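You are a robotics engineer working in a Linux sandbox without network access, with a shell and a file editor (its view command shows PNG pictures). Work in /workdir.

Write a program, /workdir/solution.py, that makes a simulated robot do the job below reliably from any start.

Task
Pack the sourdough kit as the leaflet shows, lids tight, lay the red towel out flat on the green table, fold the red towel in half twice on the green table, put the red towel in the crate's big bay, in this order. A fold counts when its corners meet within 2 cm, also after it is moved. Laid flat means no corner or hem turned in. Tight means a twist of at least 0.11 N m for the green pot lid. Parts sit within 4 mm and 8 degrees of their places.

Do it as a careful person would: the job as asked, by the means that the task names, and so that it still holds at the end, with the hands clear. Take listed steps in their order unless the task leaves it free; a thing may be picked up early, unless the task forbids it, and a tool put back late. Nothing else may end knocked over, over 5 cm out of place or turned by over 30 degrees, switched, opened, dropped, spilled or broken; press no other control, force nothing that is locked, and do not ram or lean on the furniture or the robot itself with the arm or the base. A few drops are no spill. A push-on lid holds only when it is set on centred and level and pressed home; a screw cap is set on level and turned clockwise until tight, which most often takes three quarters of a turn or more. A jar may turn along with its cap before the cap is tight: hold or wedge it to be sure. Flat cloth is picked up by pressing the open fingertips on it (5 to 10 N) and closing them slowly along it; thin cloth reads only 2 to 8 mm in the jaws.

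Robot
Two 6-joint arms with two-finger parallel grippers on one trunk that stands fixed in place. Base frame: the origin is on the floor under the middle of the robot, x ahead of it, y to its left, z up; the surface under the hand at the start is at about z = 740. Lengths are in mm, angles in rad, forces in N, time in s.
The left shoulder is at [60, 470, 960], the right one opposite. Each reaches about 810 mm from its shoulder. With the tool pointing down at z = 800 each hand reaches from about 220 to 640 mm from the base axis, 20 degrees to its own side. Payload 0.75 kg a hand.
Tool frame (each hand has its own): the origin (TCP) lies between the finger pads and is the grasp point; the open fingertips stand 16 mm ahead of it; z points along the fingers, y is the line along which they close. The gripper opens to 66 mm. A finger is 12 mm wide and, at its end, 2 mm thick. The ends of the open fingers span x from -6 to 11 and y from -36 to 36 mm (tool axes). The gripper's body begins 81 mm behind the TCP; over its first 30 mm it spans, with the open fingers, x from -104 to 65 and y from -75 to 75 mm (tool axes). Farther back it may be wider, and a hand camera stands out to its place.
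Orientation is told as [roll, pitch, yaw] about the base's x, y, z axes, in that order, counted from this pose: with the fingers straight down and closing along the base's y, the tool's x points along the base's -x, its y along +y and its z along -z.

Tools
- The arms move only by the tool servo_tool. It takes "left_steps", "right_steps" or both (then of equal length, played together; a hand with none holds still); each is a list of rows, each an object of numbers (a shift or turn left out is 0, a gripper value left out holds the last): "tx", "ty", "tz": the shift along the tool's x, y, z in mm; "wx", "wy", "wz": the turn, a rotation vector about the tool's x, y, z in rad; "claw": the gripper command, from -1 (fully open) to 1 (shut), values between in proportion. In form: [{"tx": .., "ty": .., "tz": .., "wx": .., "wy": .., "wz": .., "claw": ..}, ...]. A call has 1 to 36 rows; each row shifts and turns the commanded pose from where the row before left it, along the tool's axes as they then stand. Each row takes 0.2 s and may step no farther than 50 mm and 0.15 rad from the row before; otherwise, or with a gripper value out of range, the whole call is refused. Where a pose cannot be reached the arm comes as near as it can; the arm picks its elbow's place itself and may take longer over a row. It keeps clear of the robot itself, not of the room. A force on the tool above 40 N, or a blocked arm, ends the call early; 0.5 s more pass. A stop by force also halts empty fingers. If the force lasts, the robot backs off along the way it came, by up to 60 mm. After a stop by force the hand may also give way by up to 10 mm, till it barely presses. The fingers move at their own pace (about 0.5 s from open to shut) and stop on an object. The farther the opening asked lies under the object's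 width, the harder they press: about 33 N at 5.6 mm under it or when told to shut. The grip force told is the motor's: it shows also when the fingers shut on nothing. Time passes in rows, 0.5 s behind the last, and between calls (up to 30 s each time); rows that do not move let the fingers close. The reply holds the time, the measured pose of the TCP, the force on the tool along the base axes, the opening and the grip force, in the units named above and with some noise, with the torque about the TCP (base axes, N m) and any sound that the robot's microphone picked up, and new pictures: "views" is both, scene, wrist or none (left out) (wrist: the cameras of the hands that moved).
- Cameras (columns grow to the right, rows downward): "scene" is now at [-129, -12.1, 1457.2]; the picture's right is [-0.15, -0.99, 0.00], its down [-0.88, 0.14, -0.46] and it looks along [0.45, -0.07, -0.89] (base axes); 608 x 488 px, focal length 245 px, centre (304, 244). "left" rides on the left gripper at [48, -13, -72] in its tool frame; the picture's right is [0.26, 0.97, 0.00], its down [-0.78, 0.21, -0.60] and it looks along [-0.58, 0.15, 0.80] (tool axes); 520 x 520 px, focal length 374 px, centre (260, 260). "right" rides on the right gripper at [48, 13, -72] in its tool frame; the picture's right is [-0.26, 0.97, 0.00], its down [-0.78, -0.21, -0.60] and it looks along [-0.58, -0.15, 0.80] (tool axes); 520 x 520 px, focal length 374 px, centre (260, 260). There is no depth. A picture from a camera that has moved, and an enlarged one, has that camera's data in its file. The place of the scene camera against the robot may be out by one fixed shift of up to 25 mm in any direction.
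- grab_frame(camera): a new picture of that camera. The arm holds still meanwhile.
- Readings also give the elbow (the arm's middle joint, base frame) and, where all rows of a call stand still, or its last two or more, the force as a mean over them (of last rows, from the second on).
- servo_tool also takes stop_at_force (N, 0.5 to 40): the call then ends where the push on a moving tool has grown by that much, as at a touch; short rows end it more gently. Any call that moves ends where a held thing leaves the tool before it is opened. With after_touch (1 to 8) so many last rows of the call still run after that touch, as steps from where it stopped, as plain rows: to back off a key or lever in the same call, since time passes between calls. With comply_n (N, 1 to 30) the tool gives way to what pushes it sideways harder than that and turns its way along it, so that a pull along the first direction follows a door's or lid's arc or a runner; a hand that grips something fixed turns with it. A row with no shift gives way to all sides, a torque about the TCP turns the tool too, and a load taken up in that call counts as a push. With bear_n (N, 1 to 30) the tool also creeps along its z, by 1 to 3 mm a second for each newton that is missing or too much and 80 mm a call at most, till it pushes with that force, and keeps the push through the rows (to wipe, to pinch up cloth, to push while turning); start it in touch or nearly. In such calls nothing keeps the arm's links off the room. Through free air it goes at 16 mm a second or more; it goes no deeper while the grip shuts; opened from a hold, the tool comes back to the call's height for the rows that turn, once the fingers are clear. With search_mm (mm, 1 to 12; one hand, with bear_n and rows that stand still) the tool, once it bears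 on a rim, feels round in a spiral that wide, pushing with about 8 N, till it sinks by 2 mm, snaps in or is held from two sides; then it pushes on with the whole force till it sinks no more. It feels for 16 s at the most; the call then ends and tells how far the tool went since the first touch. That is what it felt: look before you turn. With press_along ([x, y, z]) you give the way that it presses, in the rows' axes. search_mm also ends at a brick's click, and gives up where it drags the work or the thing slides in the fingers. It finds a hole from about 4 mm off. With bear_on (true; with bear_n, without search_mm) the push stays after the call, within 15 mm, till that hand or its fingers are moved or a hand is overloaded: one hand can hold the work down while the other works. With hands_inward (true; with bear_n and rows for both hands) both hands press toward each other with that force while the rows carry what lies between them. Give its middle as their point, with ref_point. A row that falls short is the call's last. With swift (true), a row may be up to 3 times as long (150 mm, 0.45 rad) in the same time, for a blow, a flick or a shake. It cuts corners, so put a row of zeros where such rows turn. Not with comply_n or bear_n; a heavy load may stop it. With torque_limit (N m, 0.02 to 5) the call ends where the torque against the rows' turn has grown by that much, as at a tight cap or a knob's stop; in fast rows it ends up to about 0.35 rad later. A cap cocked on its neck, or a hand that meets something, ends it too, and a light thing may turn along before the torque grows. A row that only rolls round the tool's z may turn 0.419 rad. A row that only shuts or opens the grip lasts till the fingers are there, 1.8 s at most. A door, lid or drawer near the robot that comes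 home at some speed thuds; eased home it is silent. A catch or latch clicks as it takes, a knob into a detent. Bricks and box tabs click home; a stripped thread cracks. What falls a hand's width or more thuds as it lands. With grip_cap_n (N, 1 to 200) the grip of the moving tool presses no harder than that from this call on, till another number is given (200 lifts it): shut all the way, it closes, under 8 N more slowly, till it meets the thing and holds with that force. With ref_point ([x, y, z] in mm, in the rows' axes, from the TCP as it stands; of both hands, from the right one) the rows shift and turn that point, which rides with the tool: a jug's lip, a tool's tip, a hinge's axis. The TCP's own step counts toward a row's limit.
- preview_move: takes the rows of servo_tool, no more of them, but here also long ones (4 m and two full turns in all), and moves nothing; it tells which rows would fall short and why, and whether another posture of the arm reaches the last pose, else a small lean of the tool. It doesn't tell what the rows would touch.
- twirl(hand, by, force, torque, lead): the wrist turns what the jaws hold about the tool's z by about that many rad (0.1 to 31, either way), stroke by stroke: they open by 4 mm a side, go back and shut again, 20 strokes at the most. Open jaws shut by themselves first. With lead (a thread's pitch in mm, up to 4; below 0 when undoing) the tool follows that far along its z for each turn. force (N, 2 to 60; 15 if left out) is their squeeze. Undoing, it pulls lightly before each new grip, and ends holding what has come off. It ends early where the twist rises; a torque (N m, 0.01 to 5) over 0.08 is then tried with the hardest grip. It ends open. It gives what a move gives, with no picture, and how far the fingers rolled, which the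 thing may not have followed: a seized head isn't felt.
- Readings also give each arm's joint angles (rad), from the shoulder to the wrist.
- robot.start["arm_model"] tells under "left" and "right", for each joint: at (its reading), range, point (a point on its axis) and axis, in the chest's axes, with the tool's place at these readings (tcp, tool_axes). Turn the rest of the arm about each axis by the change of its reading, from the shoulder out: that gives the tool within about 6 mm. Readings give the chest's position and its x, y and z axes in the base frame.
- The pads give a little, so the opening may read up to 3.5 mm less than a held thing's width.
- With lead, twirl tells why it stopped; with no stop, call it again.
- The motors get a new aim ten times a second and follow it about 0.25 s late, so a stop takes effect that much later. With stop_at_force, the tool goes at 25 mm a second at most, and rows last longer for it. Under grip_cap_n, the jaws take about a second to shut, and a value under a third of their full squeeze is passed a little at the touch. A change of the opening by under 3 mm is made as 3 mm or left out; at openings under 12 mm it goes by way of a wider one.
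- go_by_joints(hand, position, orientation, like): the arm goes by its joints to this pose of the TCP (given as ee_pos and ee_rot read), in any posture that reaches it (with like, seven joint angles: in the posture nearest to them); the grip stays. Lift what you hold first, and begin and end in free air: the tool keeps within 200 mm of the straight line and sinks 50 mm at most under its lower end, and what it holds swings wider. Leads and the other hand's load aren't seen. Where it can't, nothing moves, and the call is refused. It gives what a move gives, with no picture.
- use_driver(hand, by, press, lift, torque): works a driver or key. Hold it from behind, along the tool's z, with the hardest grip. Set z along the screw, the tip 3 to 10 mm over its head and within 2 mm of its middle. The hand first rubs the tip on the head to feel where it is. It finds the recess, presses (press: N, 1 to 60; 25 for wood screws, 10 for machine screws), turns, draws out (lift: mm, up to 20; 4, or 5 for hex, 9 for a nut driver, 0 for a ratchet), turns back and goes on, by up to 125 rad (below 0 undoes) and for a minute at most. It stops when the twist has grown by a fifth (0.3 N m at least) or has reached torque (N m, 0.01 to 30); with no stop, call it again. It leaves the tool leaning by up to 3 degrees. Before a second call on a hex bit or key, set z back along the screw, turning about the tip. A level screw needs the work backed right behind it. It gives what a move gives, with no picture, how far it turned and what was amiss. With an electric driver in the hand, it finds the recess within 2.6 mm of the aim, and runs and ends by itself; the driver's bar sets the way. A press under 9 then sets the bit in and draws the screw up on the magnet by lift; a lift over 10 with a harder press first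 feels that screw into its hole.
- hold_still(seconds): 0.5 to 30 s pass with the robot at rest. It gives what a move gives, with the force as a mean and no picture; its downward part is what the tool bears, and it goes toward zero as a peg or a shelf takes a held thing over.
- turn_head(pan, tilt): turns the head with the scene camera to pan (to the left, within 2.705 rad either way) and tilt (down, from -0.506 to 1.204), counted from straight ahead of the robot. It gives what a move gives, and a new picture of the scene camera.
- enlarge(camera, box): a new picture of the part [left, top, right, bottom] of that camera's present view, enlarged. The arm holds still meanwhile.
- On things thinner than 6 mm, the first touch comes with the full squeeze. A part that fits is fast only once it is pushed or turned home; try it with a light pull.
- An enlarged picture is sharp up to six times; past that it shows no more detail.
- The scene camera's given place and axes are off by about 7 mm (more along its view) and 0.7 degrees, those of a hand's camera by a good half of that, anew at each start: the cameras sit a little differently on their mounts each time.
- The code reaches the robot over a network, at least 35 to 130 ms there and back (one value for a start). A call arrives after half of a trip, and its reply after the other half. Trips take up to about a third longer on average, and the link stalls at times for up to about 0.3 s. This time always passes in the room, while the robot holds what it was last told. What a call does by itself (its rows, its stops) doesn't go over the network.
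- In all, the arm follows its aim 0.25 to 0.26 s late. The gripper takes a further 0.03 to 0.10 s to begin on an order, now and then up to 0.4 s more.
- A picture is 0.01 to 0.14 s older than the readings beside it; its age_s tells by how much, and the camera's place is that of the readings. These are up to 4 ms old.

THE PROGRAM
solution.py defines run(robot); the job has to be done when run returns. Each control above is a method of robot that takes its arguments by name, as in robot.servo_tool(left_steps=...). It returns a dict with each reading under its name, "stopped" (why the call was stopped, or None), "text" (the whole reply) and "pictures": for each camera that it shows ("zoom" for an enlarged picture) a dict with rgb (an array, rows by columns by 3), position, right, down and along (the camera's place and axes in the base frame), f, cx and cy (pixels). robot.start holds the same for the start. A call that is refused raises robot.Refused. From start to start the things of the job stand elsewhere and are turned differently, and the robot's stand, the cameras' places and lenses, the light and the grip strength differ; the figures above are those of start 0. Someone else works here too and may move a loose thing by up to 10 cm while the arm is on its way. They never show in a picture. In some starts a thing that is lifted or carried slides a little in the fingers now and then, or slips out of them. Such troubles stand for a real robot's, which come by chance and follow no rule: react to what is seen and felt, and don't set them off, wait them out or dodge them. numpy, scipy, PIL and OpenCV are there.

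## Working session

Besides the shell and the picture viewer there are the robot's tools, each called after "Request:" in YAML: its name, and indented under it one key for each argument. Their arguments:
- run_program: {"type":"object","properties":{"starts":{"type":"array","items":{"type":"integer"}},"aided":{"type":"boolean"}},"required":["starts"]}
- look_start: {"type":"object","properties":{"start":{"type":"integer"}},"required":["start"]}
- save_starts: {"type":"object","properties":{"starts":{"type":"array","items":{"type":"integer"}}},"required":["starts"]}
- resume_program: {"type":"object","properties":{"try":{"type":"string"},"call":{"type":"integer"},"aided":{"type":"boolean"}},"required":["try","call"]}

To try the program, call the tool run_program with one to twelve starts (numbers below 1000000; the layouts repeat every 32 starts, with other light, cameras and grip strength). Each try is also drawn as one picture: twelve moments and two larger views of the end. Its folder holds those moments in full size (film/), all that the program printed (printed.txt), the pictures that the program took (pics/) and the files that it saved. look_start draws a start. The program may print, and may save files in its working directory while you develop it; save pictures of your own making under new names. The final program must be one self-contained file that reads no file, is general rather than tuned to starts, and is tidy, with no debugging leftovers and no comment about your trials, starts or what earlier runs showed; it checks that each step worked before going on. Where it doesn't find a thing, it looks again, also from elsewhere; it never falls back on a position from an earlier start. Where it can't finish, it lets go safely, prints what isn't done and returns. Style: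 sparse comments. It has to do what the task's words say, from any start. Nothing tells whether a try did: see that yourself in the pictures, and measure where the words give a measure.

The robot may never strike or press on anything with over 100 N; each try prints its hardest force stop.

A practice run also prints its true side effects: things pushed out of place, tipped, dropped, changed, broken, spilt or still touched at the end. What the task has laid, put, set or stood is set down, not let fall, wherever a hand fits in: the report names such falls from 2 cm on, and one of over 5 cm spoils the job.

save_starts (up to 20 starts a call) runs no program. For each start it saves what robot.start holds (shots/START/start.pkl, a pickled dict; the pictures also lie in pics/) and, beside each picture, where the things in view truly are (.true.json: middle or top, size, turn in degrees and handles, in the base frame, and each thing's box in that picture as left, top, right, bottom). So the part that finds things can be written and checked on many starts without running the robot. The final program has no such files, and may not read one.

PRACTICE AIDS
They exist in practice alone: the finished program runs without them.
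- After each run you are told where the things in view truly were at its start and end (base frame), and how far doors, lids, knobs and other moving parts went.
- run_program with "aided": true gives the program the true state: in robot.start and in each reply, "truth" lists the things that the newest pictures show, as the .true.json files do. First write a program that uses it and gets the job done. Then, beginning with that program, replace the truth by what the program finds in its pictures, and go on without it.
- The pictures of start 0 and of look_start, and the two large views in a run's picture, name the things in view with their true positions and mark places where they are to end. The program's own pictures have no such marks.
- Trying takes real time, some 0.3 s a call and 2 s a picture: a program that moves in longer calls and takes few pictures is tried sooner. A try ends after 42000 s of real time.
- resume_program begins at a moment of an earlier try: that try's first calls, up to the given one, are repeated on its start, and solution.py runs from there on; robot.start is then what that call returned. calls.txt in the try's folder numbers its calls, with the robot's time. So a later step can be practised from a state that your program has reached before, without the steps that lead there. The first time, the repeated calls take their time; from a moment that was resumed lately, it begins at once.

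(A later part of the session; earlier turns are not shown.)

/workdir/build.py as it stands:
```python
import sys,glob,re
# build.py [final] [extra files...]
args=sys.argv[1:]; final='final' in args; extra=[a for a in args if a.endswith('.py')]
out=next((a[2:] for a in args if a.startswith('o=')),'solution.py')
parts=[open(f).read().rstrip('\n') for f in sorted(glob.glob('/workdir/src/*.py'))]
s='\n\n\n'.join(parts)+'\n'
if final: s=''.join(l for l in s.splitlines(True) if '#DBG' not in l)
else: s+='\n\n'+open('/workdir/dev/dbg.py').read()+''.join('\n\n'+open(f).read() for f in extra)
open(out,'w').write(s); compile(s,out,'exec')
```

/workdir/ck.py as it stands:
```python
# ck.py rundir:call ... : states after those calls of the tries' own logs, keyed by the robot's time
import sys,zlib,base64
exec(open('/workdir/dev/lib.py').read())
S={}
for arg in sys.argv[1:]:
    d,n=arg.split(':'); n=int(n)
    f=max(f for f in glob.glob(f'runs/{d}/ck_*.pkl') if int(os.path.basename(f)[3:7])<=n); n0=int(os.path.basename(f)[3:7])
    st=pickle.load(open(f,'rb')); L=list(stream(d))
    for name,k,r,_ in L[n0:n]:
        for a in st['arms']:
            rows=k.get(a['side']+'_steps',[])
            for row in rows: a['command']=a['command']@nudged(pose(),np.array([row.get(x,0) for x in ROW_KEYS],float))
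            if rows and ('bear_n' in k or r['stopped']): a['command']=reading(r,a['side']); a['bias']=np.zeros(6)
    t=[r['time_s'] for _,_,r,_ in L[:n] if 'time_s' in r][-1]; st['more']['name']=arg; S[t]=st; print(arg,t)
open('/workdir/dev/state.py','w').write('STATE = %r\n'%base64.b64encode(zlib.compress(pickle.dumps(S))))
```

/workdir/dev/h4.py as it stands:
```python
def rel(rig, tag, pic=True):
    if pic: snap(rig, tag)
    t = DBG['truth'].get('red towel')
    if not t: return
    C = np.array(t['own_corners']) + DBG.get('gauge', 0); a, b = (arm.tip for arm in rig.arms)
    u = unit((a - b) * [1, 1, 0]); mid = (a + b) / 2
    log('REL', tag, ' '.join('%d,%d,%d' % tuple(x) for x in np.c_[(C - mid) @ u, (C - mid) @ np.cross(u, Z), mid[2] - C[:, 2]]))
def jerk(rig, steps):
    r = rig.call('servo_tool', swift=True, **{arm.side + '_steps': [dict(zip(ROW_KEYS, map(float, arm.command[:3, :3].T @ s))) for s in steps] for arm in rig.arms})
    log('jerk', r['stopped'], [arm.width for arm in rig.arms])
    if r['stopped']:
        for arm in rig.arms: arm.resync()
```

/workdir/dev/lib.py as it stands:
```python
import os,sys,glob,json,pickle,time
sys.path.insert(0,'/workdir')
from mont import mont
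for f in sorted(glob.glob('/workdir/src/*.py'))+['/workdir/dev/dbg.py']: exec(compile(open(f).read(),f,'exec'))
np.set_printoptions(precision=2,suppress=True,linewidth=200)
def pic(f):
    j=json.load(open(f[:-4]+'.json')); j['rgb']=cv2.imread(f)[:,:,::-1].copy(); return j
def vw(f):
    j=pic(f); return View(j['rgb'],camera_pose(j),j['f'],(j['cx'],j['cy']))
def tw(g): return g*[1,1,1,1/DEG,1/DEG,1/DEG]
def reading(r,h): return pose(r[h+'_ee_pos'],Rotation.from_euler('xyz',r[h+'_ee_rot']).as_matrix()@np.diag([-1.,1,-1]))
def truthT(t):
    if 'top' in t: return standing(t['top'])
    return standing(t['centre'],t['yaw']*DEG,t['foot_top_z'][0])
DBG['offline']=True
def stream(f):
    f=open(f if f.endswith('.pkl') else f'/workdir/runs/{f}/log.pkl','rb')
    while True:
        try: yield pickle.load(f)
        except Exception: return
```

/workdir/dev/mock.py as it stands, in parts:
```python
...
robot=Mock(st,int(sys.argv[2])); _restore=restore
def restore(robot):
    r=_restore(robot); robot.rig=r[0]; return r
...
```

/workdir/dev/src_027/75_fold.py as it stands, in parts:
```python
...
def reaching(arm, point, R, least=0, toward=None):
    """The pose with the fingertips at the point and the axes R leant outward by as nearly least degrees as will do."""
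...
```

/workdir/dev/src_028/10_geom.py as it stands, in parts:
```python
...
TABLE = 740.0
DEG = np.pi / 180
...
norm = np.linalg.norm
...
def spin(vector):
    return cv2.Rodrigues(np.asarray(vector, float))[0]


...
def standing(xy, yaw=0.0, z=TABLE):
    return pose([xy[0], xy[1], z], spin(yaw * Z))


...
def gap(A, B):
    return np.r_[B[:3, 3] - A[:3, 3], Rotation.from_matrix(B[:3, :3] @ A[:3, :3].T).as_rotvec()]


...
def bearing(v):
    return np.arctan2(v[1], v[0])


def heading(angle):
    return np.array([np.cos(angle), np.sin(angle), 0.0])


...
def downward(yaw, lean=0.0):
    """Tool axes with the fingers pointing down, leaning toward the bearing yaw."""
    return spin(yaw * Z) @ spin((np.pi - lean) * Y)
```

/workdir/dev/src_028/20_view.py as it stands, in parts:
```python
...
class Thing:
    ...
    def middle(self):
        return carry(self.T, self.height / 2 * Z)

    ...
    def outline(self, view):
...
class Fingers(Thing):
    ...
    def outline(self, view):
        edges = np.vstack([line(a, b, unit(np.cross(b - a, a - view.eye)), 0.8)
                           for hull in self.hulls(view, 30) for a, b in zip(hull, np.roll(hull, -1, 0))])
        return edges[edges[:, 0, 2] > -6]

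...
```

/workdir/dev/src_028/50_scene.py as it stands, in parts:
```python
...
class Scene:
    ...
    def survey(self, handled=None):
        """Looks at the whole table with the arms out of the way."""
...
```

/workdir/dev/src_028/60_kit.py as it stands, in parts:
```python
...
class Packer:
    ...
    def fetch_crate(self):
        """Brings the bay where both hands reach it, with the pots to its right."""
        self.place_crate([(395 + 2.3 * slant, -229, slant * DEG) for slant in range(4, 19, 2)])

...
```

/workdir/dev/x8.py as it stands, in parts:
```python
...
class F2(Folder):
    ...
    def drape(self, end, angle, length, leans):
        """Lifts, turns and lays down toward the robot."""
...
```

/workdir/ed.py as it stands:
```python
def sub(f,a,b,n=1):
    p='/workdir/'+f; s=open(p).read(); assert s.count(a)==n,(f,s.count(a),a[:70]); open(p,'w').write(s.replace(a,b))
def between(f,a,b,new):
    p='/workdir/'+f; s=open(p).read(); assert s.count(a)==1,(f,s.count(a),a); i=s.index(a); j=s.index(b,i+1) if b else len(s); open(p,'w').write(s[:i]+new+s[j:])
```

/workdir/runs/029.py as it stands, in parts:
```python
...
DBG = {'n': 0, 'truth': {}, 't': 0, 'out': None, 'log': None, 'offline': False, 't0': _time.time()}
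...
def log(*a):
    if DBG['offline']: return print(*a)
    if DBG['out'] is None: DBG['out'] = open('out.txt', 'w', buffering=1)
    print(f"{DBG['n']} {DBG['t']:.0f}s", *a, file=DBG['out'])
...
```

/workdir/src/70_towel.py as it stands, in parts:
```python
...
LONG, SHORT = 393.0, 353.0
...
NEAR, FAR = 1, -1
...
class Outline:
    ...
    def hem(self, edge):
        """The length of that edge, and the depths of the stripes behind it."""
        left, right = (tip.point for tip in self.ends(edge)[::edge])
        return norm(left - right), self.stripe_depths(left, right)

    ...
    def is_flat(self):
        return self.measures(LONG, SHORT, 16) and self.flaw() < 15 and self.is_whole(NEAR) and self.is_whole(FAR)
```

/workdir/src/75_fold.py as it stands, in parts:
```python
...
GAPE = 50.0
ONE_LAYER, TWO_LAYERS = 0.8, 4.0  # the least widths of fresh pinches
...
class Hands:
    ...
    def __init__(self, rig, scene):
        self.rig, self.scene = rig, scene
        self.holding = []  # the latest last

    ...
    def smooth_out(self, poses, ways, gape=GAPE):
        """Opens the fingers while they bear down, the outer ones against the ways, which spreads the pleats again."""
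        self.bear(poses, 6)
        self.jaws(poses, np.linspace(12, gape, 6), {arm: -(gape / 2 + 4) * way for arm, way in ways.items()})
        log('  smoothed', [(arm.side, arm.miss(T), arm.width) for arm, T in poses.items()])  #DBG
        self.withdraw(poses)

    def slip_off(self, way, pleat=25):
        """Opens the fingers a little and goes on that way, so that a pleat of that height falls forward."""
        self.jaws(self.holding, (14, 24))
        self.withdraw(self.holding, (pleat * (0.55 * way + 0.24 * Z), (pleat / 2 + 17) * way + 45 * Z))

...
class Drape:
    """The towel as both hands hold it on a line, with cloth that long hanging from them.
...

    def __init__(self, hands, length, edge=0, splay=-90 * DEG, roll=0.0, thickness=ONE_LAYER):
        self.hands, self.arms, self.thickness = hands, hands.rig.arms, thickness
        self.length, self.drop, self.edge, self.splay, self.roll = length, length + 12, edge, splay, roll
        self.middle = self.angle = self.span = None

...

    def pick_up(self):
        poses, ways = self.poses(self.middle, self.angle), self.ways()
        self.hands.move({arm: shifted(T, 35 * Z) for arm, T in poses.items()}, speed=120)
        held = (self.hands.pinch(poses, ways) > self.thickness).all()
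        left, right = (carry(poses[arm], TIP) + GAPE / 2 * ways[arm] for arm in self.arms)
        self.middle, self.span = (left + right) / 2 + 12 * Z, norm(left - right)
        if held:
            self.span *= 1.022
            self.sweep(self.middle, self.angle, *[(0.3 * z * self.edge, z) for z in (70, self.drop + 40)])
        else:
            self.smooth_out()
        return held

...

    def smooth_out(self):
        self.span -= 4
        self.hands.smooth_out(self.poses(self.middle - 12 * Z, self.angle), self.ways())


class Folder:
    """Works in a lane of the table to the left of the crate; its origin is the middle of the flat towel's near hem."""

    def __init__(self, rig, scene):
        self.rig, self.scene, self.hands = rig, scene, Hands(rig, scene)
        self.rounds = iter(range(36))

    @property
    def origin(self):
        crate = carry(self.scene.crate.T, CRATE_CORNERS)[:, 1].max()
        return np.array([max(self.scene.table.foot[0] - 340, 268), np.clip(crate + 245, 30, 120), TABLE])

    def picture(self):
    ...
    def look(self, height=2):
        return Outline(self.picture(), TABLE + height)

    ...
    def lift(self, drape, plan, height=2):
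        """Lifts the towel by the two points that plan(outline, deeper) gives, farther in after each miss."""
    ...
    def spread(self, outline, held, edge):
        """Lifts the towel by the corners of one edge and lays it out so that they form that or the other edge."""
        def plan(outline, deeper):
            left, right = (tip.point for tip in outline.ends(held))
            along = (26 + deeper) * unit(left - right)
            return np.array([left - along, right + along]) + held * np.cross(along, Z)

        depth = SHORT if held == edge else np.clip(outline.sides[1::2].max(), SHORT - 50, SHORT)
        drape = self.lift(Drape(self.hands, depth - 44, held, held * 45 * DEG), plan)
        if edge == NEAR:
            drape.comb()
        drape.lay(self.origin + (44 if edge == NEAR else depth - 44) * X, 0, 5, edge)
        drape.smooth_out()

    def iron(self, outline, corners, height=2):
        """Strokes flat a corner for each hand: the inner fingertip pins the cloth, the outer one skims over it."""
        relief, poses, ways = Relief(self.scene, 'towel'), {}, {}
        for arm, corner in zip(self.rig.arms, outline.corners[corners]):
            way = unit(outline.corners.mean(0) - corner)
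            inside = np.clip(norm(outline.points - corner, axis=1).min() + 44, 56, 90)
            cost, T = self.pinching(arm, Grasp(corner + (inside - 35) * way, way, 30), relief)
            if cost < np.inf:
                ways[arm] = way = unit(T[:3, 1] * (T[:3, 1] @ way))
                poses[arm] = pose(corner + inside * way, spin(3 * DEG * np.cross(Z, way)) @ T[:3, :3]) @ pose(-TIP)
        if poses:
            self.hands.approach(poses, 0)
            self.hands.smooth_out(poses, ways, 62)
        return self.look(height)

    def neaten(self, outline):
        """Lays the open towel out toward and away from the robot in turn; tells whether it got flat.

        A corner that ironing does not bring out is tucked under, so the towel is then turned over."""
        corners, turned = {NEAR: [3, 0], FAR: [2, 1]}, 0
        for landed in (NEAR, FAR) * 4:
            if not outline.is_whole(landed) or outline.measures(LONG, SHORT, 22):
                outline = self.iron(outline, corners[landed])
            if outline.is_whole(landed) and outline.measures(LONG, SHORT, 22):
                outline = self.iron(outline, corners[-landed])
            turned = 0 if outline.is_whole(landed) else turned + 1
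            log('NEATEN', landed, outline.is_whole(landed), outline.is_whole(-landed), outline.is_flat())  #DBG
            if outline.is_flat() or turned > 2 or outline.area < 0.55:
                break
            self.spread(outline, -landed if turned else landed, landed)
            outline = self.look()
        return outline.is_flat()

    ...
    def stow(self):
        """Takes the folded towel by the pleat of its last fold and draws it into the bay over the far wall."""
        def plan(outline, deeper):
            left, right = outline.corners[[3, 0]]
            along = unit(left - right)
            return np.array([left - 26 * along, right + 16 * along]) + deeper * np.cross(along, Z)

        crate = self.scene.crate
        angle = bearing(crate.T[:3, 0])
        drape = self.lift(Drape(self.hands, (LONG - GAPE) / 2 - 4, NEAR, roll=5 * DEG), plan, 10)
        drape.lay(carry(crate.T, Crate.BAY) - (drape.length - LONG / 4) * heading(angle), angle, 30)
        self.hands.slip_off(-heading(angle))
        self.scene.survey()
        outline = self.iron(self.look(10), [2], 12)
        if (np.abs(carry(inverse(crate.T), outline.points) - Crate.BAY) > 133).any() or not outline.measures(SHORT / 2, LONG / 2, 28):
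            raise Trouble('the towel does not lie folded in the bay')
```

```bash
cd /workdir && cat src/50_scene.py
```

```text
# ---------------------------------------------------------------- what is on the table

POTS = (('green', 52, 62), ('yellow', 47, 56), ('purple', 42, 50), ('blue', 37, 44))
CELL = 4.0
GRID = np.stack(np.meshgrid(np.arange(140, 1080, CELL), np.arange(-920, 800, CELL), TABLE, indexing='ij'), -1)[:, :, 0]
STILL = spread(.4, .4, 0, 0, 0, .1)
LOOSE = spread(12, 12, 0, 0, 0, 8)
HALF_TURN = pose(R=spin(np.pi * Z))


def disk(radius):
    return cv2.getStructuringElement(cv2.MORPH_ELLIPSE, (2 * radius + 1,) * 2)


def morph(mask, operation, radius):
    return cv2.morphologyEx(np.uint8(mask), operation, disk(radius)) > 0


def cells(points):
    return np.clip(np.rint((points[..., :2] - GRID[0, 0, :2]) / CELL), 0, np.array(GRID.shape[:2]) - 1).astype(np.int32)


def footprint(points):
    hull = cv2.convexHull(cells(points)[:, ::-1].copy())
    return cv2.fillConvexPoly(np.zeros(GRID.shape[:2], np.float32), hull, 1.0)


class Scene:
    """The things on the table, as last seen."""

    def __init__(self, rig):
        self.rig = rig
        self.table, self.crate = Table(), Crate()
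        self.pots, self.lids = [], []
        for (tint, width, height), (x, y, _) in zip(POTS, Crate.HOLES):
            r = width / 2
            self.pots.append(Thing(tint + ' pot', tint, [drum(r + .1, .4, height - 14), drum(r - 2.6, 20, height - 1.3)],
                                   [((0, 0, height), r - 4.6)], pose([x, y, Crate.FLOOR])))
            self.lids.append(Thing(tint + ' lid', tint, [drum(r + .85, 0, 14.5)],
                                   seat=pose([x, y, Crate.FLOOR + height - 11])))
        self.brush = Thing('brush', 'wood', [drum(18.3, .4, 22), drum(19, 22, 31.5), drum(12.5, 42, 53.5)],
                           seat=pose([*Crate.HOLES[4][:2], Crate.FLOOR]))
        self.scraper = Thing('scraper', 'white', [block((-40, -2, 0), (40, 2, 60))],
                             seat=pose(Crate.SLOT + Crate.FLOOR * Z))
        self.rest = Thing('scraper rest', 'wood', [block((-40, -20, 0), (40, 20, 6)), block((-36, -7, 6), (36, 7, 18))])
        self.rest.width, self.rest.turns = 14, 1
        self.parts = [self.scraper, self.brush] + self.pots + self.lids
        self.packed = []
        self.towel = self.leaflet = self.home = None

    @property
    def known(self):
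        return [thing for thing in [self.crate, self.rest] + self.parts if thing.T is not None]

    def on_table(self, points, margin=0.0):
        return (np.abs(carry(inverse(self.table.T), points)[..., :2]) < self.table.solids[0][1][:2] - margin).all(-1)

    def overview(self):
        low, high, _ = self.table.solids[0]
        corners = [[x, y, z] for x, z in ((low[0] - 15, 0), (high[0], 45)) for y in (low[1] - 20, high[1] + 20)]
        return self.rig.overview(carry(self.table.T, corners), 1080)

    def find_table(self, pan, nod):
        """Finds the table and the crate, and from their edges the scene camera's true pose."""
        self.rig.face(pan, nod)
        head = self.rig.head
        patches = blobs(morph(sample(head.tint('table'), head.project(GRID)) > 0.5, cv2.MORPH_OPEN, 3), 10000)
        if not patches:
            raise Trouble('the green table is not in view')
        low, high = np.percentile(GRID[patches[0]], (0.5, 99.5), axis=0)
        self.table.T = standing([high[0] - 345, (low[1] + high[1]) / 2])
        view = self.overview()
        doubt, free = spread(1, 1, 20, 1.5, 1.5, 1.5), spread(80, 80, 0, 0, 0, 0)
        align(view, {self.table: free}, (), doubt, (40, 30, 20, 10, 6, 3), head.T)
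        self.find_crate(view)
        align(view, {self.table: free, self.crate: LOOSE}, [self.crate], doubt, (4, 2, 2), head.T)
        head.T = view.T
        return view

    def best_place(self, view, thing, guesses, reach=24):
        """Tries the guessed poses and leaves the thing at the best; returns how well it fits there."""
        options = []
        others = self.known
        for thing.T in guesses:
            score, shift = match(view, [(thing.tint, trace(view, thing, others))], reach)
            middle = thing.middle
            options.append((score, shifted(thing.T, view.onto(view.project(middle) + shift, middle[2]) - middle)))
        fits = []
        for score, thing.T in sorted(options, key=lambda option: -option[0])[:4]:
            found = align(view, {thing: LOOSE}, others)[0][thing]
            fits.append(((score + found) / 2 + (overlap(view, thing, others) - 0.7 if thing.is_round else 0), thing.T))
        score, thing.T = max(fits, key=first, default=(0, None))
        return score

    def find_crate(self, view):
        warm = (np.abs(view.chroma - np.float32([.28, -.42])) < (.21, .32)).all(2).astype(np.float32)
        plan = (sample(warm, view.project(GRID + 18 * Z)) > 0.5) & self.on_table(GRID)
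        guesses = []
        for patch in blobs(morph(ndimage.binary_fill_holes(plan), cv2.MORPH_OPEN, 4), 2000)[:1]:
            centre, (a, b), angle = cv2.minAreaRect(np.float32(GRID[patch][:, :2]))
            guesses = [standing(centre, (angle + 90 * (a > b) + half + more) * DEG)
                       for half in (0, 180) for more in (-4, -2, 0, 2, 4)]
        if self.crate.T is not None:
            guesses.append(self.crate.T)
        if self.best_place(view, self.crate, guesses) < 0.35:
            raise Trouble('the crate is not in view')
        self.follow_crate()

    def follow_crate(self):
        for part in self.packed:
            part.T = self.crate.T @ part.seat

    def ground(self, point):
        """The height of what lies under the point."""
        x, y, _ = carry(inverse(self.crate.T), point)
        if abs(x) < 126 and abs(y) < 195:
            return TABLE + (Crate.DECK if y < -65 else Crate.FLOOR)
        return TABLE + 3 * (self.towel[tuple(cells(point))] > 30)

    def postures(self, view, part, pixel, fallen):
        """The poses in which the part may stand or lie where that pixel shows it."""
        rise = part.width / 2 if fallen else part.height / 2 + 6 * (part is self.scraper and not part.was_held)
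        z = TABLE + Crate.DECK
        for _ in range(2):
            z = min(z, self.ground(view.onto(pixel, z + rise)))
        middle = view.onto(pixel, z + rise)
        if not self.on_table(middle) or any(norm(other.middle - middle) < 30 for other in self.known
                                            if other.tint == part.tint and other is not self.crate):
            return []
        yaws = range(-180, 0, 15) if not part.is_round else range(0, 360, 20) if fallen else [0]
        return [part.posed(middle, yaw * DEG, fallen) for yaw in yaws]

    def find_part(self, view, part, pixels=None, trust=0.1):
        """Looks for the part where it was, and standing or lying at the pixels or at any patch of its tint."""
        options = [(0.2, None)]
        if pixels is None:
            options = [(0.3 if part in self.pots else 0.52 if part.is_round else 0.42, None)]
            marked = morph(view.tint(part.tint) > 0.5, cv2.MORPH_OPEN, 1)
            sizes, centres = cv2.connectedComponentsWithStats(np.uint8(marked))[2:]
            pixels = centres[(sizes[:, 4] > 120) & (sizes[:, 4] < 15000)]
        if part.T is not None:
            options.append((self.best_place(view, part, [part.T], 30) + trust, part.T))
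        for fallen in (False, True)[:1 + (part.height > 20)]:
            part.T = None
            guesses = [T for pixel in pixels for T in self.postures(view, part, pixel, fallen)]
            if part.was_held and part in self.parts and not fallen:
                guesses.append(self.crate.T @ part.seat)
            options.append((self.best_place(view, part, guesses) - 0.04 * fallen, part.T))
        log('  find', part.name, [round(float(o[0]), 2) for o in options[1:]])  #DBG
        part.T = max(options, key=first)[1]

    def find_rest(self, view):
        """Its home is where it last stood with the scraper in it."""
        blade, before = self.scraper.T, self.rest.T
        if blade is not None and not self.scraper.was_held and tilt(blade) < 0.5:
            self.rest.T = self.home = shifted(blade, -6 * Z)
        elif before is not None:
            self.find_part(view, self.rest)
            found = before if self.rest.T is None else self.rest.T
            self.rest.T = found if found[:3, 0] @ before[:3, 0] > 0 else found @ HALF_TURN

    def find_clutter(self, view):
        """Estimates the heights of the towel and of the leaflet, which leans away from its foot."""
        inside = self.on_table(GRID, 12)
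        self.towel = np.zeros(GRID.shape[:2], np.float32)
        red = (sample(view.tint('red'), view.project(GRID + 12 * Z)) > 0.5) & inside
        for patch in blobs(morph(red, cv2.MORPH_CLOSE, 4), 300):
            self.towel[patch] = np.minimum(15 + 1.5 * CELL * ndimage.distance_transform_edt(patch), 60)[patch]
        self.leaflet = np.zeros_like(self.towel)
        white = (sample(view.tint('white'), view.project(GRID)) > 0.5) & inside
        for patch in blobs(morph(morph(white, cv2.MORPH_CLOSE, 1), cv2.MORPH_OPEN, 2), 1200):
            behind = np.cumsum(footprint(GRID[patch]), axis=0) * CELL
            self.leaflet = np.maximum(self.leaflet, np.minimum(2.8 * behind, 280), dtype=np.float32)

    def check_seat(self, view, part):
        """Takes a part off the packed ones if it clearly lies somewhere else."""
        self.find_part(view, part, trust=0.35)
        if part.T is not None and norm(part.middle - carry(self.crate.T @ part.seat, part.height / 2 * Z)) > 35:
            log('UNPACKED', part.name)  #DBG
            self.packed.remove(part)
        self.follow_crate()

    def look_around(self):
        """A picture of the table that shows the crate, with the head turned anew if need be."""
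        if self.table.T is not None:
            with contextlib.suppress(Trouble):
                view = self.overview()
                self.find_crate(view)
                return view
        for pan, nod in ((0.0, 0.85), (-0.25, 0.95), (0.25, 0.75)):
            with contextlib.suppress(Trouble):
                return self.find_table(pan, nod)
        raise Trouble('the green table with the crate is nowhere to be seen')

    def survey(self, handled=None):
        """Looks at the whole table with the arms out of the way."""
        self.rig.park()
        view = self.look_around()
        self.find_clutter(view)
        if handled in self.packed:
            self.check_seat(view, handled)
        wanted = [part for part in self.parts[::-1] if part not in self.packed]
        for part in wanted:
            self.find_part(view, part)
        align(view, {part: LOOSE for part in wanted if part.T is not None}, self.known)
        self.find_rest(view)
        show('survey', view, self.known + [self.table], self.known)  #DBG

    def search(self, part):
        """Looks for a part that the scene camera misses through the hands' cameras."""
        for (x, y), arm in itertools.product(((300, 330), (270, 60), (480, 220), (480, 520)), self.rig.arms):
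            spot = np.array([x, arm.sign * y, 1030])
            self.rig.park([other for other in self.rig.arms if other is not arm])
            arm.go(reaching(arm, spot, downward(arm.radial(spot))), rest=2)
            view = arm.picture()
            Fingers(arm.width).mask(view)
            view.T = arm.tool @ arm.mount
            self.find_part(view, part)
            show('search', view, self.known, self.known)  #DBG
            if part.T is not None:
                return
        raise Trouble(f'the {part.name} is nowhere to be seen')

    def sight(self, arm, target=None, view=None):
        """Looks through the hand's camera: places what it holds and the target, and learns the arm's errors.

        Returns the share of each thing's outline that was seen."""
        view = view or arm.picture()
        view.T = arm.mount
        Fingers(arm.width).mask(view)
        held = self.check_hold(arm, view) if arm.load and arm.load.is_round else 0
        expected, slopes = arm.camera_model()
        doubt = slopes @ arm.doubt @ slopes.T + spread(.3, .3, .3, .08, .08, .08)
        others = self.known
        marks = [thing for thing in others if all(a.load is not thing for a in self.rig.arms)]
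        view.T, reaches = expected, (6, 4, 2.5, 2)
        if np.trace(doubt[3:, 3:]) > (0.8 * DEG) ** 2 or np.trace(doubt[:3, :3]) > 4 ** 2:
            aim(view, marks, others, 88, range(-9, 10, 3))
            aim(view, marks, others, 16, range(-2, 3))
            reaches = (20, 14, 10, 8) + reaches
        elif target is self.crate or target is self.rest:
            self.best_place(view, target, [target.T], 30)
        elif target is not None:
            self.find_part(view, target, [view.project(target.middle)])
            if target.T is None:
                show('lost', view)  #DBG
                raise Trouble(f'the {target.name} is no longer where it was')
        loose = {thing: LOOSE if thing is target else spread(1.5, 1.5, 1, 1, 1, .1) if thing in self.packed else STILL
                 for thing in marks}
        found, left = align(view, {**loose, self.table: spread(.4, .4, .3, 0, 0, .03)}, others, doubt, reaches, expected)
        change = gap(expected, view.T)
        if max(found.values()) > 0.6 and change @ np.linalg.solve(doubt, change) < 40:
            gain = arm.doubt @ slopes.T @ np.linalg.inv(doubt)
            arm.errors += gain @ change
            arm.doubt -= gain @ (doubt - left) @ gain.T
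            arm.doubt[6:9, 6:9] += 0.02 * np.eye(3)
        log('  sight', arm.side, tw(change), 'chi %.1f' % (change @ np.linalg.solve(doubt, change)), 'held %.2f' % held, {t.name: round(float(f), 1) for t, f in found.items() if f > 0 or t is target})  #DBG
        if arm.load:
            arm.load.T, found[arm.load] = arm.tool @ arm.hold, held
        if target is not None:
            seen = arm.tool @ arm.mount @ inverse(view.T) @ target.T
            target.T = shifted(target.T, (seen[:3, 3] - target.foot) * (1, 1, 0))
        show(arm.side, view, others + [self.table], others)  #DBG
        self.follow_crate()
        return found

    def check_hold(self, arm, view):
        """Finds how a round part sits in the fingers, where it may have slid or pivoted."""
        part = arm.load
        pivoted = [pose(PAD, spin(angle * DEG * Y)) @ pose(-PAD) @ arm.hold for angle in range(-18, 19, 3)]
        slide(view, part, pivoted, np.array([[x, 0, z] for x in range(-8, 9) for z in range(-8, 11)]))
        found = align(view, {part: spread(2, 1, 2, 2, 3, 1)}, reaches=(7, 5, 3, 2, 2), any_edge=True)[0][part]
        log('  hold', part.name, '%.2f' % found, tw(gap(arm.hold, part.T)))  #DBG
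        show('hold', view, [part])  #DBG
        if found > 0.6:
            arm.hold = part.T
        part.T = arm.tool @ arm.hold
        return found

    def follow_moved_crate(self):
        """Finds the crate again near its last place, while an arm may hide some of it."""
        guesses = [self.crate.T @ pose(R=spin(angle * DEG * Z)) for angle in range(-30, 31, 3)]
        if self.best_place(self.overview(), self.crate, guesses, 120) < 0.3:
            raise Trouble('the crate is not in view')
        self.follow_crate()

    def check_blade(self, arm):
        """Finds from the scene camera how the scraper sits in the fingers."""
        part = arm.load
        part.T = arm.tool @ arm.hold
        view = self.rig.overview(part.middle + [[-20, -20, -20], [20, 20, 20]], 1400)
        axes = np.kron(np.eye(2), part.T[:3, :3])
        found = align(view, {part: axes @ spread(6, .3, 6, .1, 8, .1) @ axes.T}, reaches=(20, 14, 9, 6, 4, 2.5))[0][part]
        log('  blade', '%.2f' % found, tw(gap(arm.hold, inverse(arm.tool) @ part.T)))  #DBG
        show('blade', view, [part])  #DBG
        if found > 0.35:
            arm.hold = inverse(arm.tool) @ part.T
        part.T = arm.tool @ arm.hold
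        truth(part)  #DBG

    def calibrate(self):
        """Shows each hand's camera the things on its side from several poses."""
        parts = np.mean([part.foot for part in self.parts if part.T is not None], 0)
        marks = {self.rig.left: parts, self.rig.right: carry(self.crate.T, -80 * Y)}
        stations = []
        for turn, lean, back, z in ((0, 0, 150, 1010), (-60, 0, 120, 930), (0, 28, 190, 920), (60, 0, 120, 930)):
            goals = {}
            for arm, mark in marks.items():
                yaw = arm.radial(mark) + turn * DEG
                spot = (mark - back * heading(yaw) - arm.shoulder)[:2]
                spot = arm.shoulder[:2] + unit(spot) * np.clip(norm(spot), 240 + 3 * lean, 430)
                goals[arm] = pose([*spot, z], downward(bearing(mark[:2] - spot + 40 * heading(yaw)[:2]), lean * DEG))
            self.rig.go(goals, rest=2)
            stations.append((self.rig.reply, {arm: arm.picture() for arm in marks}))
        for arm in marks:
            arm.find_mount([views[arm] for _, views in stations])
        for self.rig.reply, views in stations:
            for arm, view in views.items():
                self.sight(arm, view=view)
```

```bash
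cd /workdir && export OMP_NUM_THREADS=1 && python3 - <<'E'
from ed import *
f='src/75_fold.py'
between(f,"    def __init__(self, hands, length, edge=0, splay","    def pick_up(self):",'''    def __init__(self, hands, length, edge=0, thickness=ONE_LAYER):
        self.hands, self.arms, self.thickness = hands, hands.rig.arms, thickness
        self.length, self.drop, self.edge = length, length + 12, edge
        self.middle = self.angle = self.span = None

    def poses(self, middle, angle, wider=0):
        along = heading(angle + np.pi / 2)
        return {arm: self.hand(arm, middle + arm.sign * (self.span / 2 + wider) * along, middle, angle) for arm in self.arms}

    def hand(self, arm, point, middle, angle):
        """Close together the hands lean apart, the far-reaching one more."""
        lean = np.interp(self.span, (170, 290), (1, 0)) * (26 - arm.sign * np.clip(middle[1] / 20, -9, 9))
        roll = spin(5 * DEG * self.edge * heading(angle - np.pi / 2))
        return reaching(arm, point, roll @ downward(angle - arm.sign * np.pi / 2, lean * DEG))

    def ways(self):
        return {arm: self.edge * heading(self.angle) for arm in self.arms}

    def approach(self, left, right):
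        self.middle, self.span = np.r_[(left + right)[:2] / 2, TABLE + 2], max(norm(left - right), 130)
        self.angle = bearing(np.cross(left - right, Z))
        self.hands.approach(self.poses(self.middle + 30 * Z, self.angle, 30 * (self.span < 250)), GAPE)

''')
between(f,"    def smooth_out(self):\n        self.span -= 4","class Folder:",'''    def smooth_out(self):
        self.span -= 4
        self.hands.smooth_out(self.poses(self.middle - 12 * Z, self.angle), self.ways())


class Sheet(Drape):
    """The open towel, held by the corners of its near or its far edge. Far out the hands lean off the leaflet."""

    def hand(self, arm, point, middle, angle):
        yaw = angle + arm.sign * self.edge * 45 * DEG
        return reaching(arm, point, downward(yaw), np.interp(point[0], (430, 520), (0, 22)), yaw if self.edge == FAR else None)

    def ways(self):
        return {arm: self.edge * heading(self.angle - arm.sign * self.edge * 45 * DEG) for arm in self.arms}


''')
sub(f,"drape = self.lift(Drape(self.hands, depth - 44, held, held * 45 * DEG), plan)","drape = self.lift(Sheet(self.hands, depth - 44, held), plan)")
sub(f,"""5, edge)
        drape.smooth_out()
""","""5, edge)
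        if held == edge:
            drape.smooth_out()
        else:
            self.hands.slip_off(-edge * X)
""")
sub(f,"Drape(self.hands, (LONG - GAPE) / 2 - 4, NEAR, roll=5 * DEG)","Drape(self.hands, (LONG - GAPE) / 2 - 4, NEAR)")
sub(f,"""            if outline.is_flat() or turned > 2 or outline.area < 0.55:
                break
            self.spread(outline, -landed if turned else landed, landed)
""","""            held = -landed if turned else landed
            if outline.is_flat() or turned > 2 or outline.area < 0.55 or outline.hem(held)[0] < 0.73 * LONG:
                break
            self.spread(outline, held, landed)
""")
sub(f,"""            if cost < np.inf:
                ways[arm] = way =""","""            if cost < np.inf and all(norm(gap(T, other)[:3]) > 220 for other in poses.values()):
                ways[arm] = way =""")
E
cat > dev/x9.py <<'E'
def run(robot):
    global TWO_LAYERS
    rig, s, more = restore(robot); f = Folder(rig, s); p = Packer(rig, s)
    s.pots, s.lids, s.packed = [], [], [s.scraper, s.brush]
    extra = []
    if DBG['offline']:
        s.survey = lambda *a: None; TWO_LAYERS = 1; P0 = robot.P.copy()
        def sp(h, e): f.spread(f.look(), h, e); robot.P[:] = P0
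        extra = [lambda h=h, e=e: sp(h, e) for h, e in ((NEAR, NEAR), (FAR, FAR), (FAR, NEAR), (NEAR, FAR))]
    def fetch():
        if DBG['offline']: s.crate.T = standing((410, -228), 0.1)
        else: s.survey(); p.fetch_crate()
    for step in [f.hands.level] + extra + [f.flatten, f.fold_lengthwise, f.fold_across, fetch, f.stow]:
        log('STEP', step.__name__)
        try: step()
        except Trouble as e: log('TROUBLE', e)
E
time python3 dev/mock.py runs/021_start10/ck_0172_flat.pkl 0 dev/x9.py 2>&1 | grep -v "moved True" | cut -c1-150 | head -90
```

```text
RESUME mock 0
STEP level
level left -0.29 [[np.float64(740.017295171876), np.float64(740.2645459342639)], [np.float64(740.3685852178468), np.float64(740.0937482870567)]] [376.
level right 0.14 [[np.float64(740.017295171876), np.float64(740.2645459342639)], [np.float64(740.3685852178468), np.float64(740.0937482870567)]] [ 347
STEP <lambda>
  look 1.00 2 [392.42 352.   392.52 353.75] [[272, -156], [624, -156], [626, 236], [272, 236]]
  look 1.00 2 [392.42 352.   392.52 353.75] [[272, -156], [624, -156], [626, 236], [272, 236]]
pinch left [316.3 193.2 742. ] lean 0 [-4.81  3.32  0.  ] 2.5 50.0
pinch right [ 316.66 -113.05  742.  ] lean 0 [-3.73 -5.21  0.01] 2.5 50.0
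  smoothed [('left', array([-22.1 ,  22.65,   0.  ]), 50.0), ('right', array([-22.34, -23.24,   0.  ]), 50.0)]
STEP <lambda>
  look 1.00 2 [392.42 352.   392.52 353.75] [[272, -156], [624, -156], [626, 236], [272, 236]]
  look 1.00 2 [392.42 352.   392.52 353.75] [[272, -156], [624, -156], [626, 236], [272, 236]]
pinch left [582.48 193.06 742.  ] lean 22 [-8.31  3.39  0.01] 2.5 50.0
pinch right [ 582.11 -111.76  742.  ] lean 22 [-6.75 -4.23  0.  ] 2.5 50.0
  smoothed [('left', array([16.24, 22.31,  0.  ]), 50.0), ('right', array([ 16.71, -23.44,   0.  ]), 50.0)]
STEP <lambda>
  look 1.00 2 [392.42 352.   392.52 353.75] [[272, -156], [624, -156], [626, 236], [272, 236]]
  look 1.00 2 [392.42 352.   392.52 353.75] [[272, -156], [624, -156], [626, 236], [272, 236]]
pinch left [582.48 193.06 742.  ] lean 22 [-8.31  3.39  0.01] 2.5 50.0
pinch right [ 582.11 -111.76  742.  ] lean 22 [-6.75 -4.23  0.  ] 2.5 50.0
STEP <lambda>
  look 1.00 2 [392.42 352.   392.52 353.75] [[272, -156], [624, -156], [626, 236], [272, 236]]
  look 1.00 2 [392.42 352.   392.52 353.75] [[272, -156], [624, -156], [626, 236], [272, 236]]
pinch left [316.3 193.2 742. ] lean 0 [-4.92  3.23  0.  ] 2.5 50.0
pinch right [ 316.66 -113.05  742.  ] lean 0 [-3.69 -5.23  0.01] 2.5 50.0
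STEP flatten
  look 1.00 2 [392.42 352.   392.52 353.75] [[272, -156], [624, -156], [626, 236], [272, 236]]
  smoothed [('left', array([-25.31,  28.12,   0.  ]), 62.0), ('right', array([-24.96, -28.83,   0.  ]), 62.0)]
  look 1.00 2 [392.42 352.   392.52 353.75] [[272, -156], [624, -156], [626, 236], [272, 236]]
  smoothed [('left', array([19.79, 28.03, -0.  ]), 62.0), ('right', array([ 19.52, -28.91,   0.  ]), 62.0)]
  look 1.00 2 [392.42 352.   392.52 353.75] [[272, -156], [624, -156], [626, 236], [272, 236]]
NEATEN 1 True True True
STEP fold_lengthwise
  look 1.00 2 [391.89 351.52 391.98 353.26] [[272, -155], [623, -156], [625, 235], [272, 235]]
pinch left [450.99 217.92 742.  ] lean 0 [-5.44 -9.58  0.02] 2.5 50.0
pinch right [ 451.12 -138.03  742.  ] lean 0 [-4.95  9.42 -0.01] 2.5 50.0
  look 0.40 25 [389.76 146.39 390.93 145.68] [[453, -83], [587, -24], [431, 333], [298, 274]]
  smoothed [('left', array([-4.78, 36.43, -2.  ]), 62.0), ('right', array([ 21.01, -28.9 ,  -2.  ]), 62.0)]
  look 0.40 25 [389.76 146.39 390.93 145.68] [[453, -83], [587, -24], [431, 333], [298, 274]]
fold1 [34 34 34 34 34 34 34 34 34 34 34 34 34 34]
TROUBLE the first fold is uneven
STEP fold_across
  look 0.40 25 [390.29 146.59 391.45 145.87] [[454, -83], [588, -24], [431, 334], [298, 274]]
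   near 25 strain [0.46 0.21]
   near 24 strain [0.33 0.23]
   near 25 strain [0.31 0.2 ]
pinch left [497.48 146.66 742.  ] lean 20 [-4.06  2.52  0.01] 2.5 50.0
pinch right [377.73  96.06 742.  ] lean 32 [-2.7  -6.59  0.02] 2.5 50.0
   near 25 strain [0.32 0.22]
   near 23 strain [0.57 0.54]
   near 23 strain [0.59 0.55]
   near 24 strain [0.07 0.54]
   near 35 strain [0.42 0.61]
   near 26 strain [0.   0.54]
   near 28 strain [0.   0.54]
   near 27 strain [0.   0.54]
  look 0.23 37 [162.03 189.33 256.75 142.93] [[334, 56], [478, -66], [493, 190], [352, 217]]
  smoothed [('left', array([20.26, 28.63, -2.  ]), 62.0)]
  look 0.23 37 [160.59 189.48 255.71 141.48] [[331, 57], [475, -66], [489, 189], [350, 216]]
TROUBLE the second fold is uneven
STEP fetch
STEP stow
  look 0.23 38 [161.83 186.56 255.53 142.29] [[332, 55], [474, -66], [487, 188], [347, 216]]
   near 59 strain [0.91 0.36]
   near 59 strain [0.84 0.51]
   near 62 strain [0.81 0.46]
pinch left [370.7  193.05 742.  ] lean 42 [-5.81  4.42  0.02] 2.5 50.0
pinch right [358.51  63.62 742.  ] lean 33 [-4.51 -7.5   0.  ] 2.5 50.0
   near 59 strain [0.86 0.34]
   near 57 strain [0.77 0.34]
   near 27 strain [0.18 0.33]
   near 25 strain [0.54 0.12]
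   near 30 strain [0.52 0.42]
   near 30 strain [0.52 0.42]
   near 30 strain [0.55 0.44]
  look 0.25 61 [230.16 189.91 178.58 184.24] [[377, -326], [532, -216], [501, -40], [327, -101]]
  look 0.25 61 [229.8  188.95 178.56 184.13] [[375, -326], [529, -216], [499, -39], [326, -101]]
TROUBLE the towel does not lie folded in the bay
time 367.39999999999054
real	0m17.396s
user	0m17.187s
sys	0m0.208s
```

```bash
cd /workdir && python3 ck.py 021_start10:172 && python3 build.py dev/state.py dev/h4.py dev/x9.py && cp solution.py runs/030.py
```

```text
021_start10:172 311.5
```

Request:
resume_program:
  try: "021_start10"
  call: 172
  aided: true

```text
start 10: the program ran to its end; ended at 768 s after 238 calls; force stops 0; side effects: sk flour lid is still touched; sk seed lid is still touched; sk salt is still touched; sk salt lid is still touched; sk brush is still touched; sk rest is still touched; picture: runs/030_start10/film.png
truly, at the start (base frame, mm): sourdough kit crate middle [568.0, -272.0, 758.0], turned 57.0 degrees; starter pot middle [577.0, 436.0, 771.0], turned -83.0 degrees; flour pot middle [328.0, 559.0, 768.0], turned 99.0 degrees; seed pot middle [663.0, 446.0, 765.0], turned -128.0 degrees; salt pot middle [674.0, 184.0, 762.0], turned -143.0 degrees; round flour brush middle [582.0, 232.0, 768.0], turned -7.0 degrees; small bowl scraper middle [305.0, 435.0, 776.0], turned -86.0 degrees; green pot lid middle [409.0, 451.0, 747.0], turned -75.0 degrees; yellow pot lid middle [494.0, 332.0, 747.0], turned 78.0 degrees; purple pot lid middle [353.0, 287.0, 747.0], turned -14.0 degrees; blue pot lid middle [599.0, 100.0, 747.0], turned 80.0 degrees; red towel middle [406.0, 58.0, 758.0], its own corners [[461.0, 75.0, 741.0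], [524.0, 0.0, 759.0], [342.0, 39.0, 741.0], [322.0, 189.0, 741.0]], 29% lying open; green table top [600.0, 80.0, 740.0], turned -90.0 degrees; crate's big bay top [516.0, -238.0, 745.0], turned 57.0 degrees; scraper rest middle [305.0, 435.0, 749.0], turned -86.0 degrees
truly, at the end (base frame, mm): sourdough kit crate middle [429.0, -225.0, 758.0], turned 17.0 degrees; starter pot middle [583.0, 504.0, 771.0], turned -83.0 degrees; flour pot middle [328.0, 559.0, 768.0], turned 99.0 degrees; seed pot middle [663.0, 446.0, 765.0], turned -128.0 degrees; salt pot middle [27.0, 117.0, 855.0], turned 152.0 degrees; round flour brush middle [-39.0, 160.0, 861.0], turned -84.0 degrees; small bowl scraper middle [-41.0, 95.0, 863.0], turned -104.0 degrees; green pot lid middle [409.0, 451.0, 747.0], turned -75.0 degrees; yellow pot lid middle [25.0, 163.0, 840.0], turned -3.0 degrees; purple pot lid middle [25.0, 227.0, 840.0], turned -81.0 degrees; blue pot lid middle [91.0, 103.0, 840.0], turned 40.0 degrees; red towel middle [416.0, -153.0, 754.0], its own corners [[480.0, -34.0, 746.0], [440.0, -56.0, 750.0], [449.0, -45.0, 746.0], [469.0, -56.0, 746.0]], 25% lying open; green table top [600.0, 80.0, 740.0], turned -90.0 degrees; crate's big bay top [411.0, -165.0, 745.0], turned 17.0 degrees
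```

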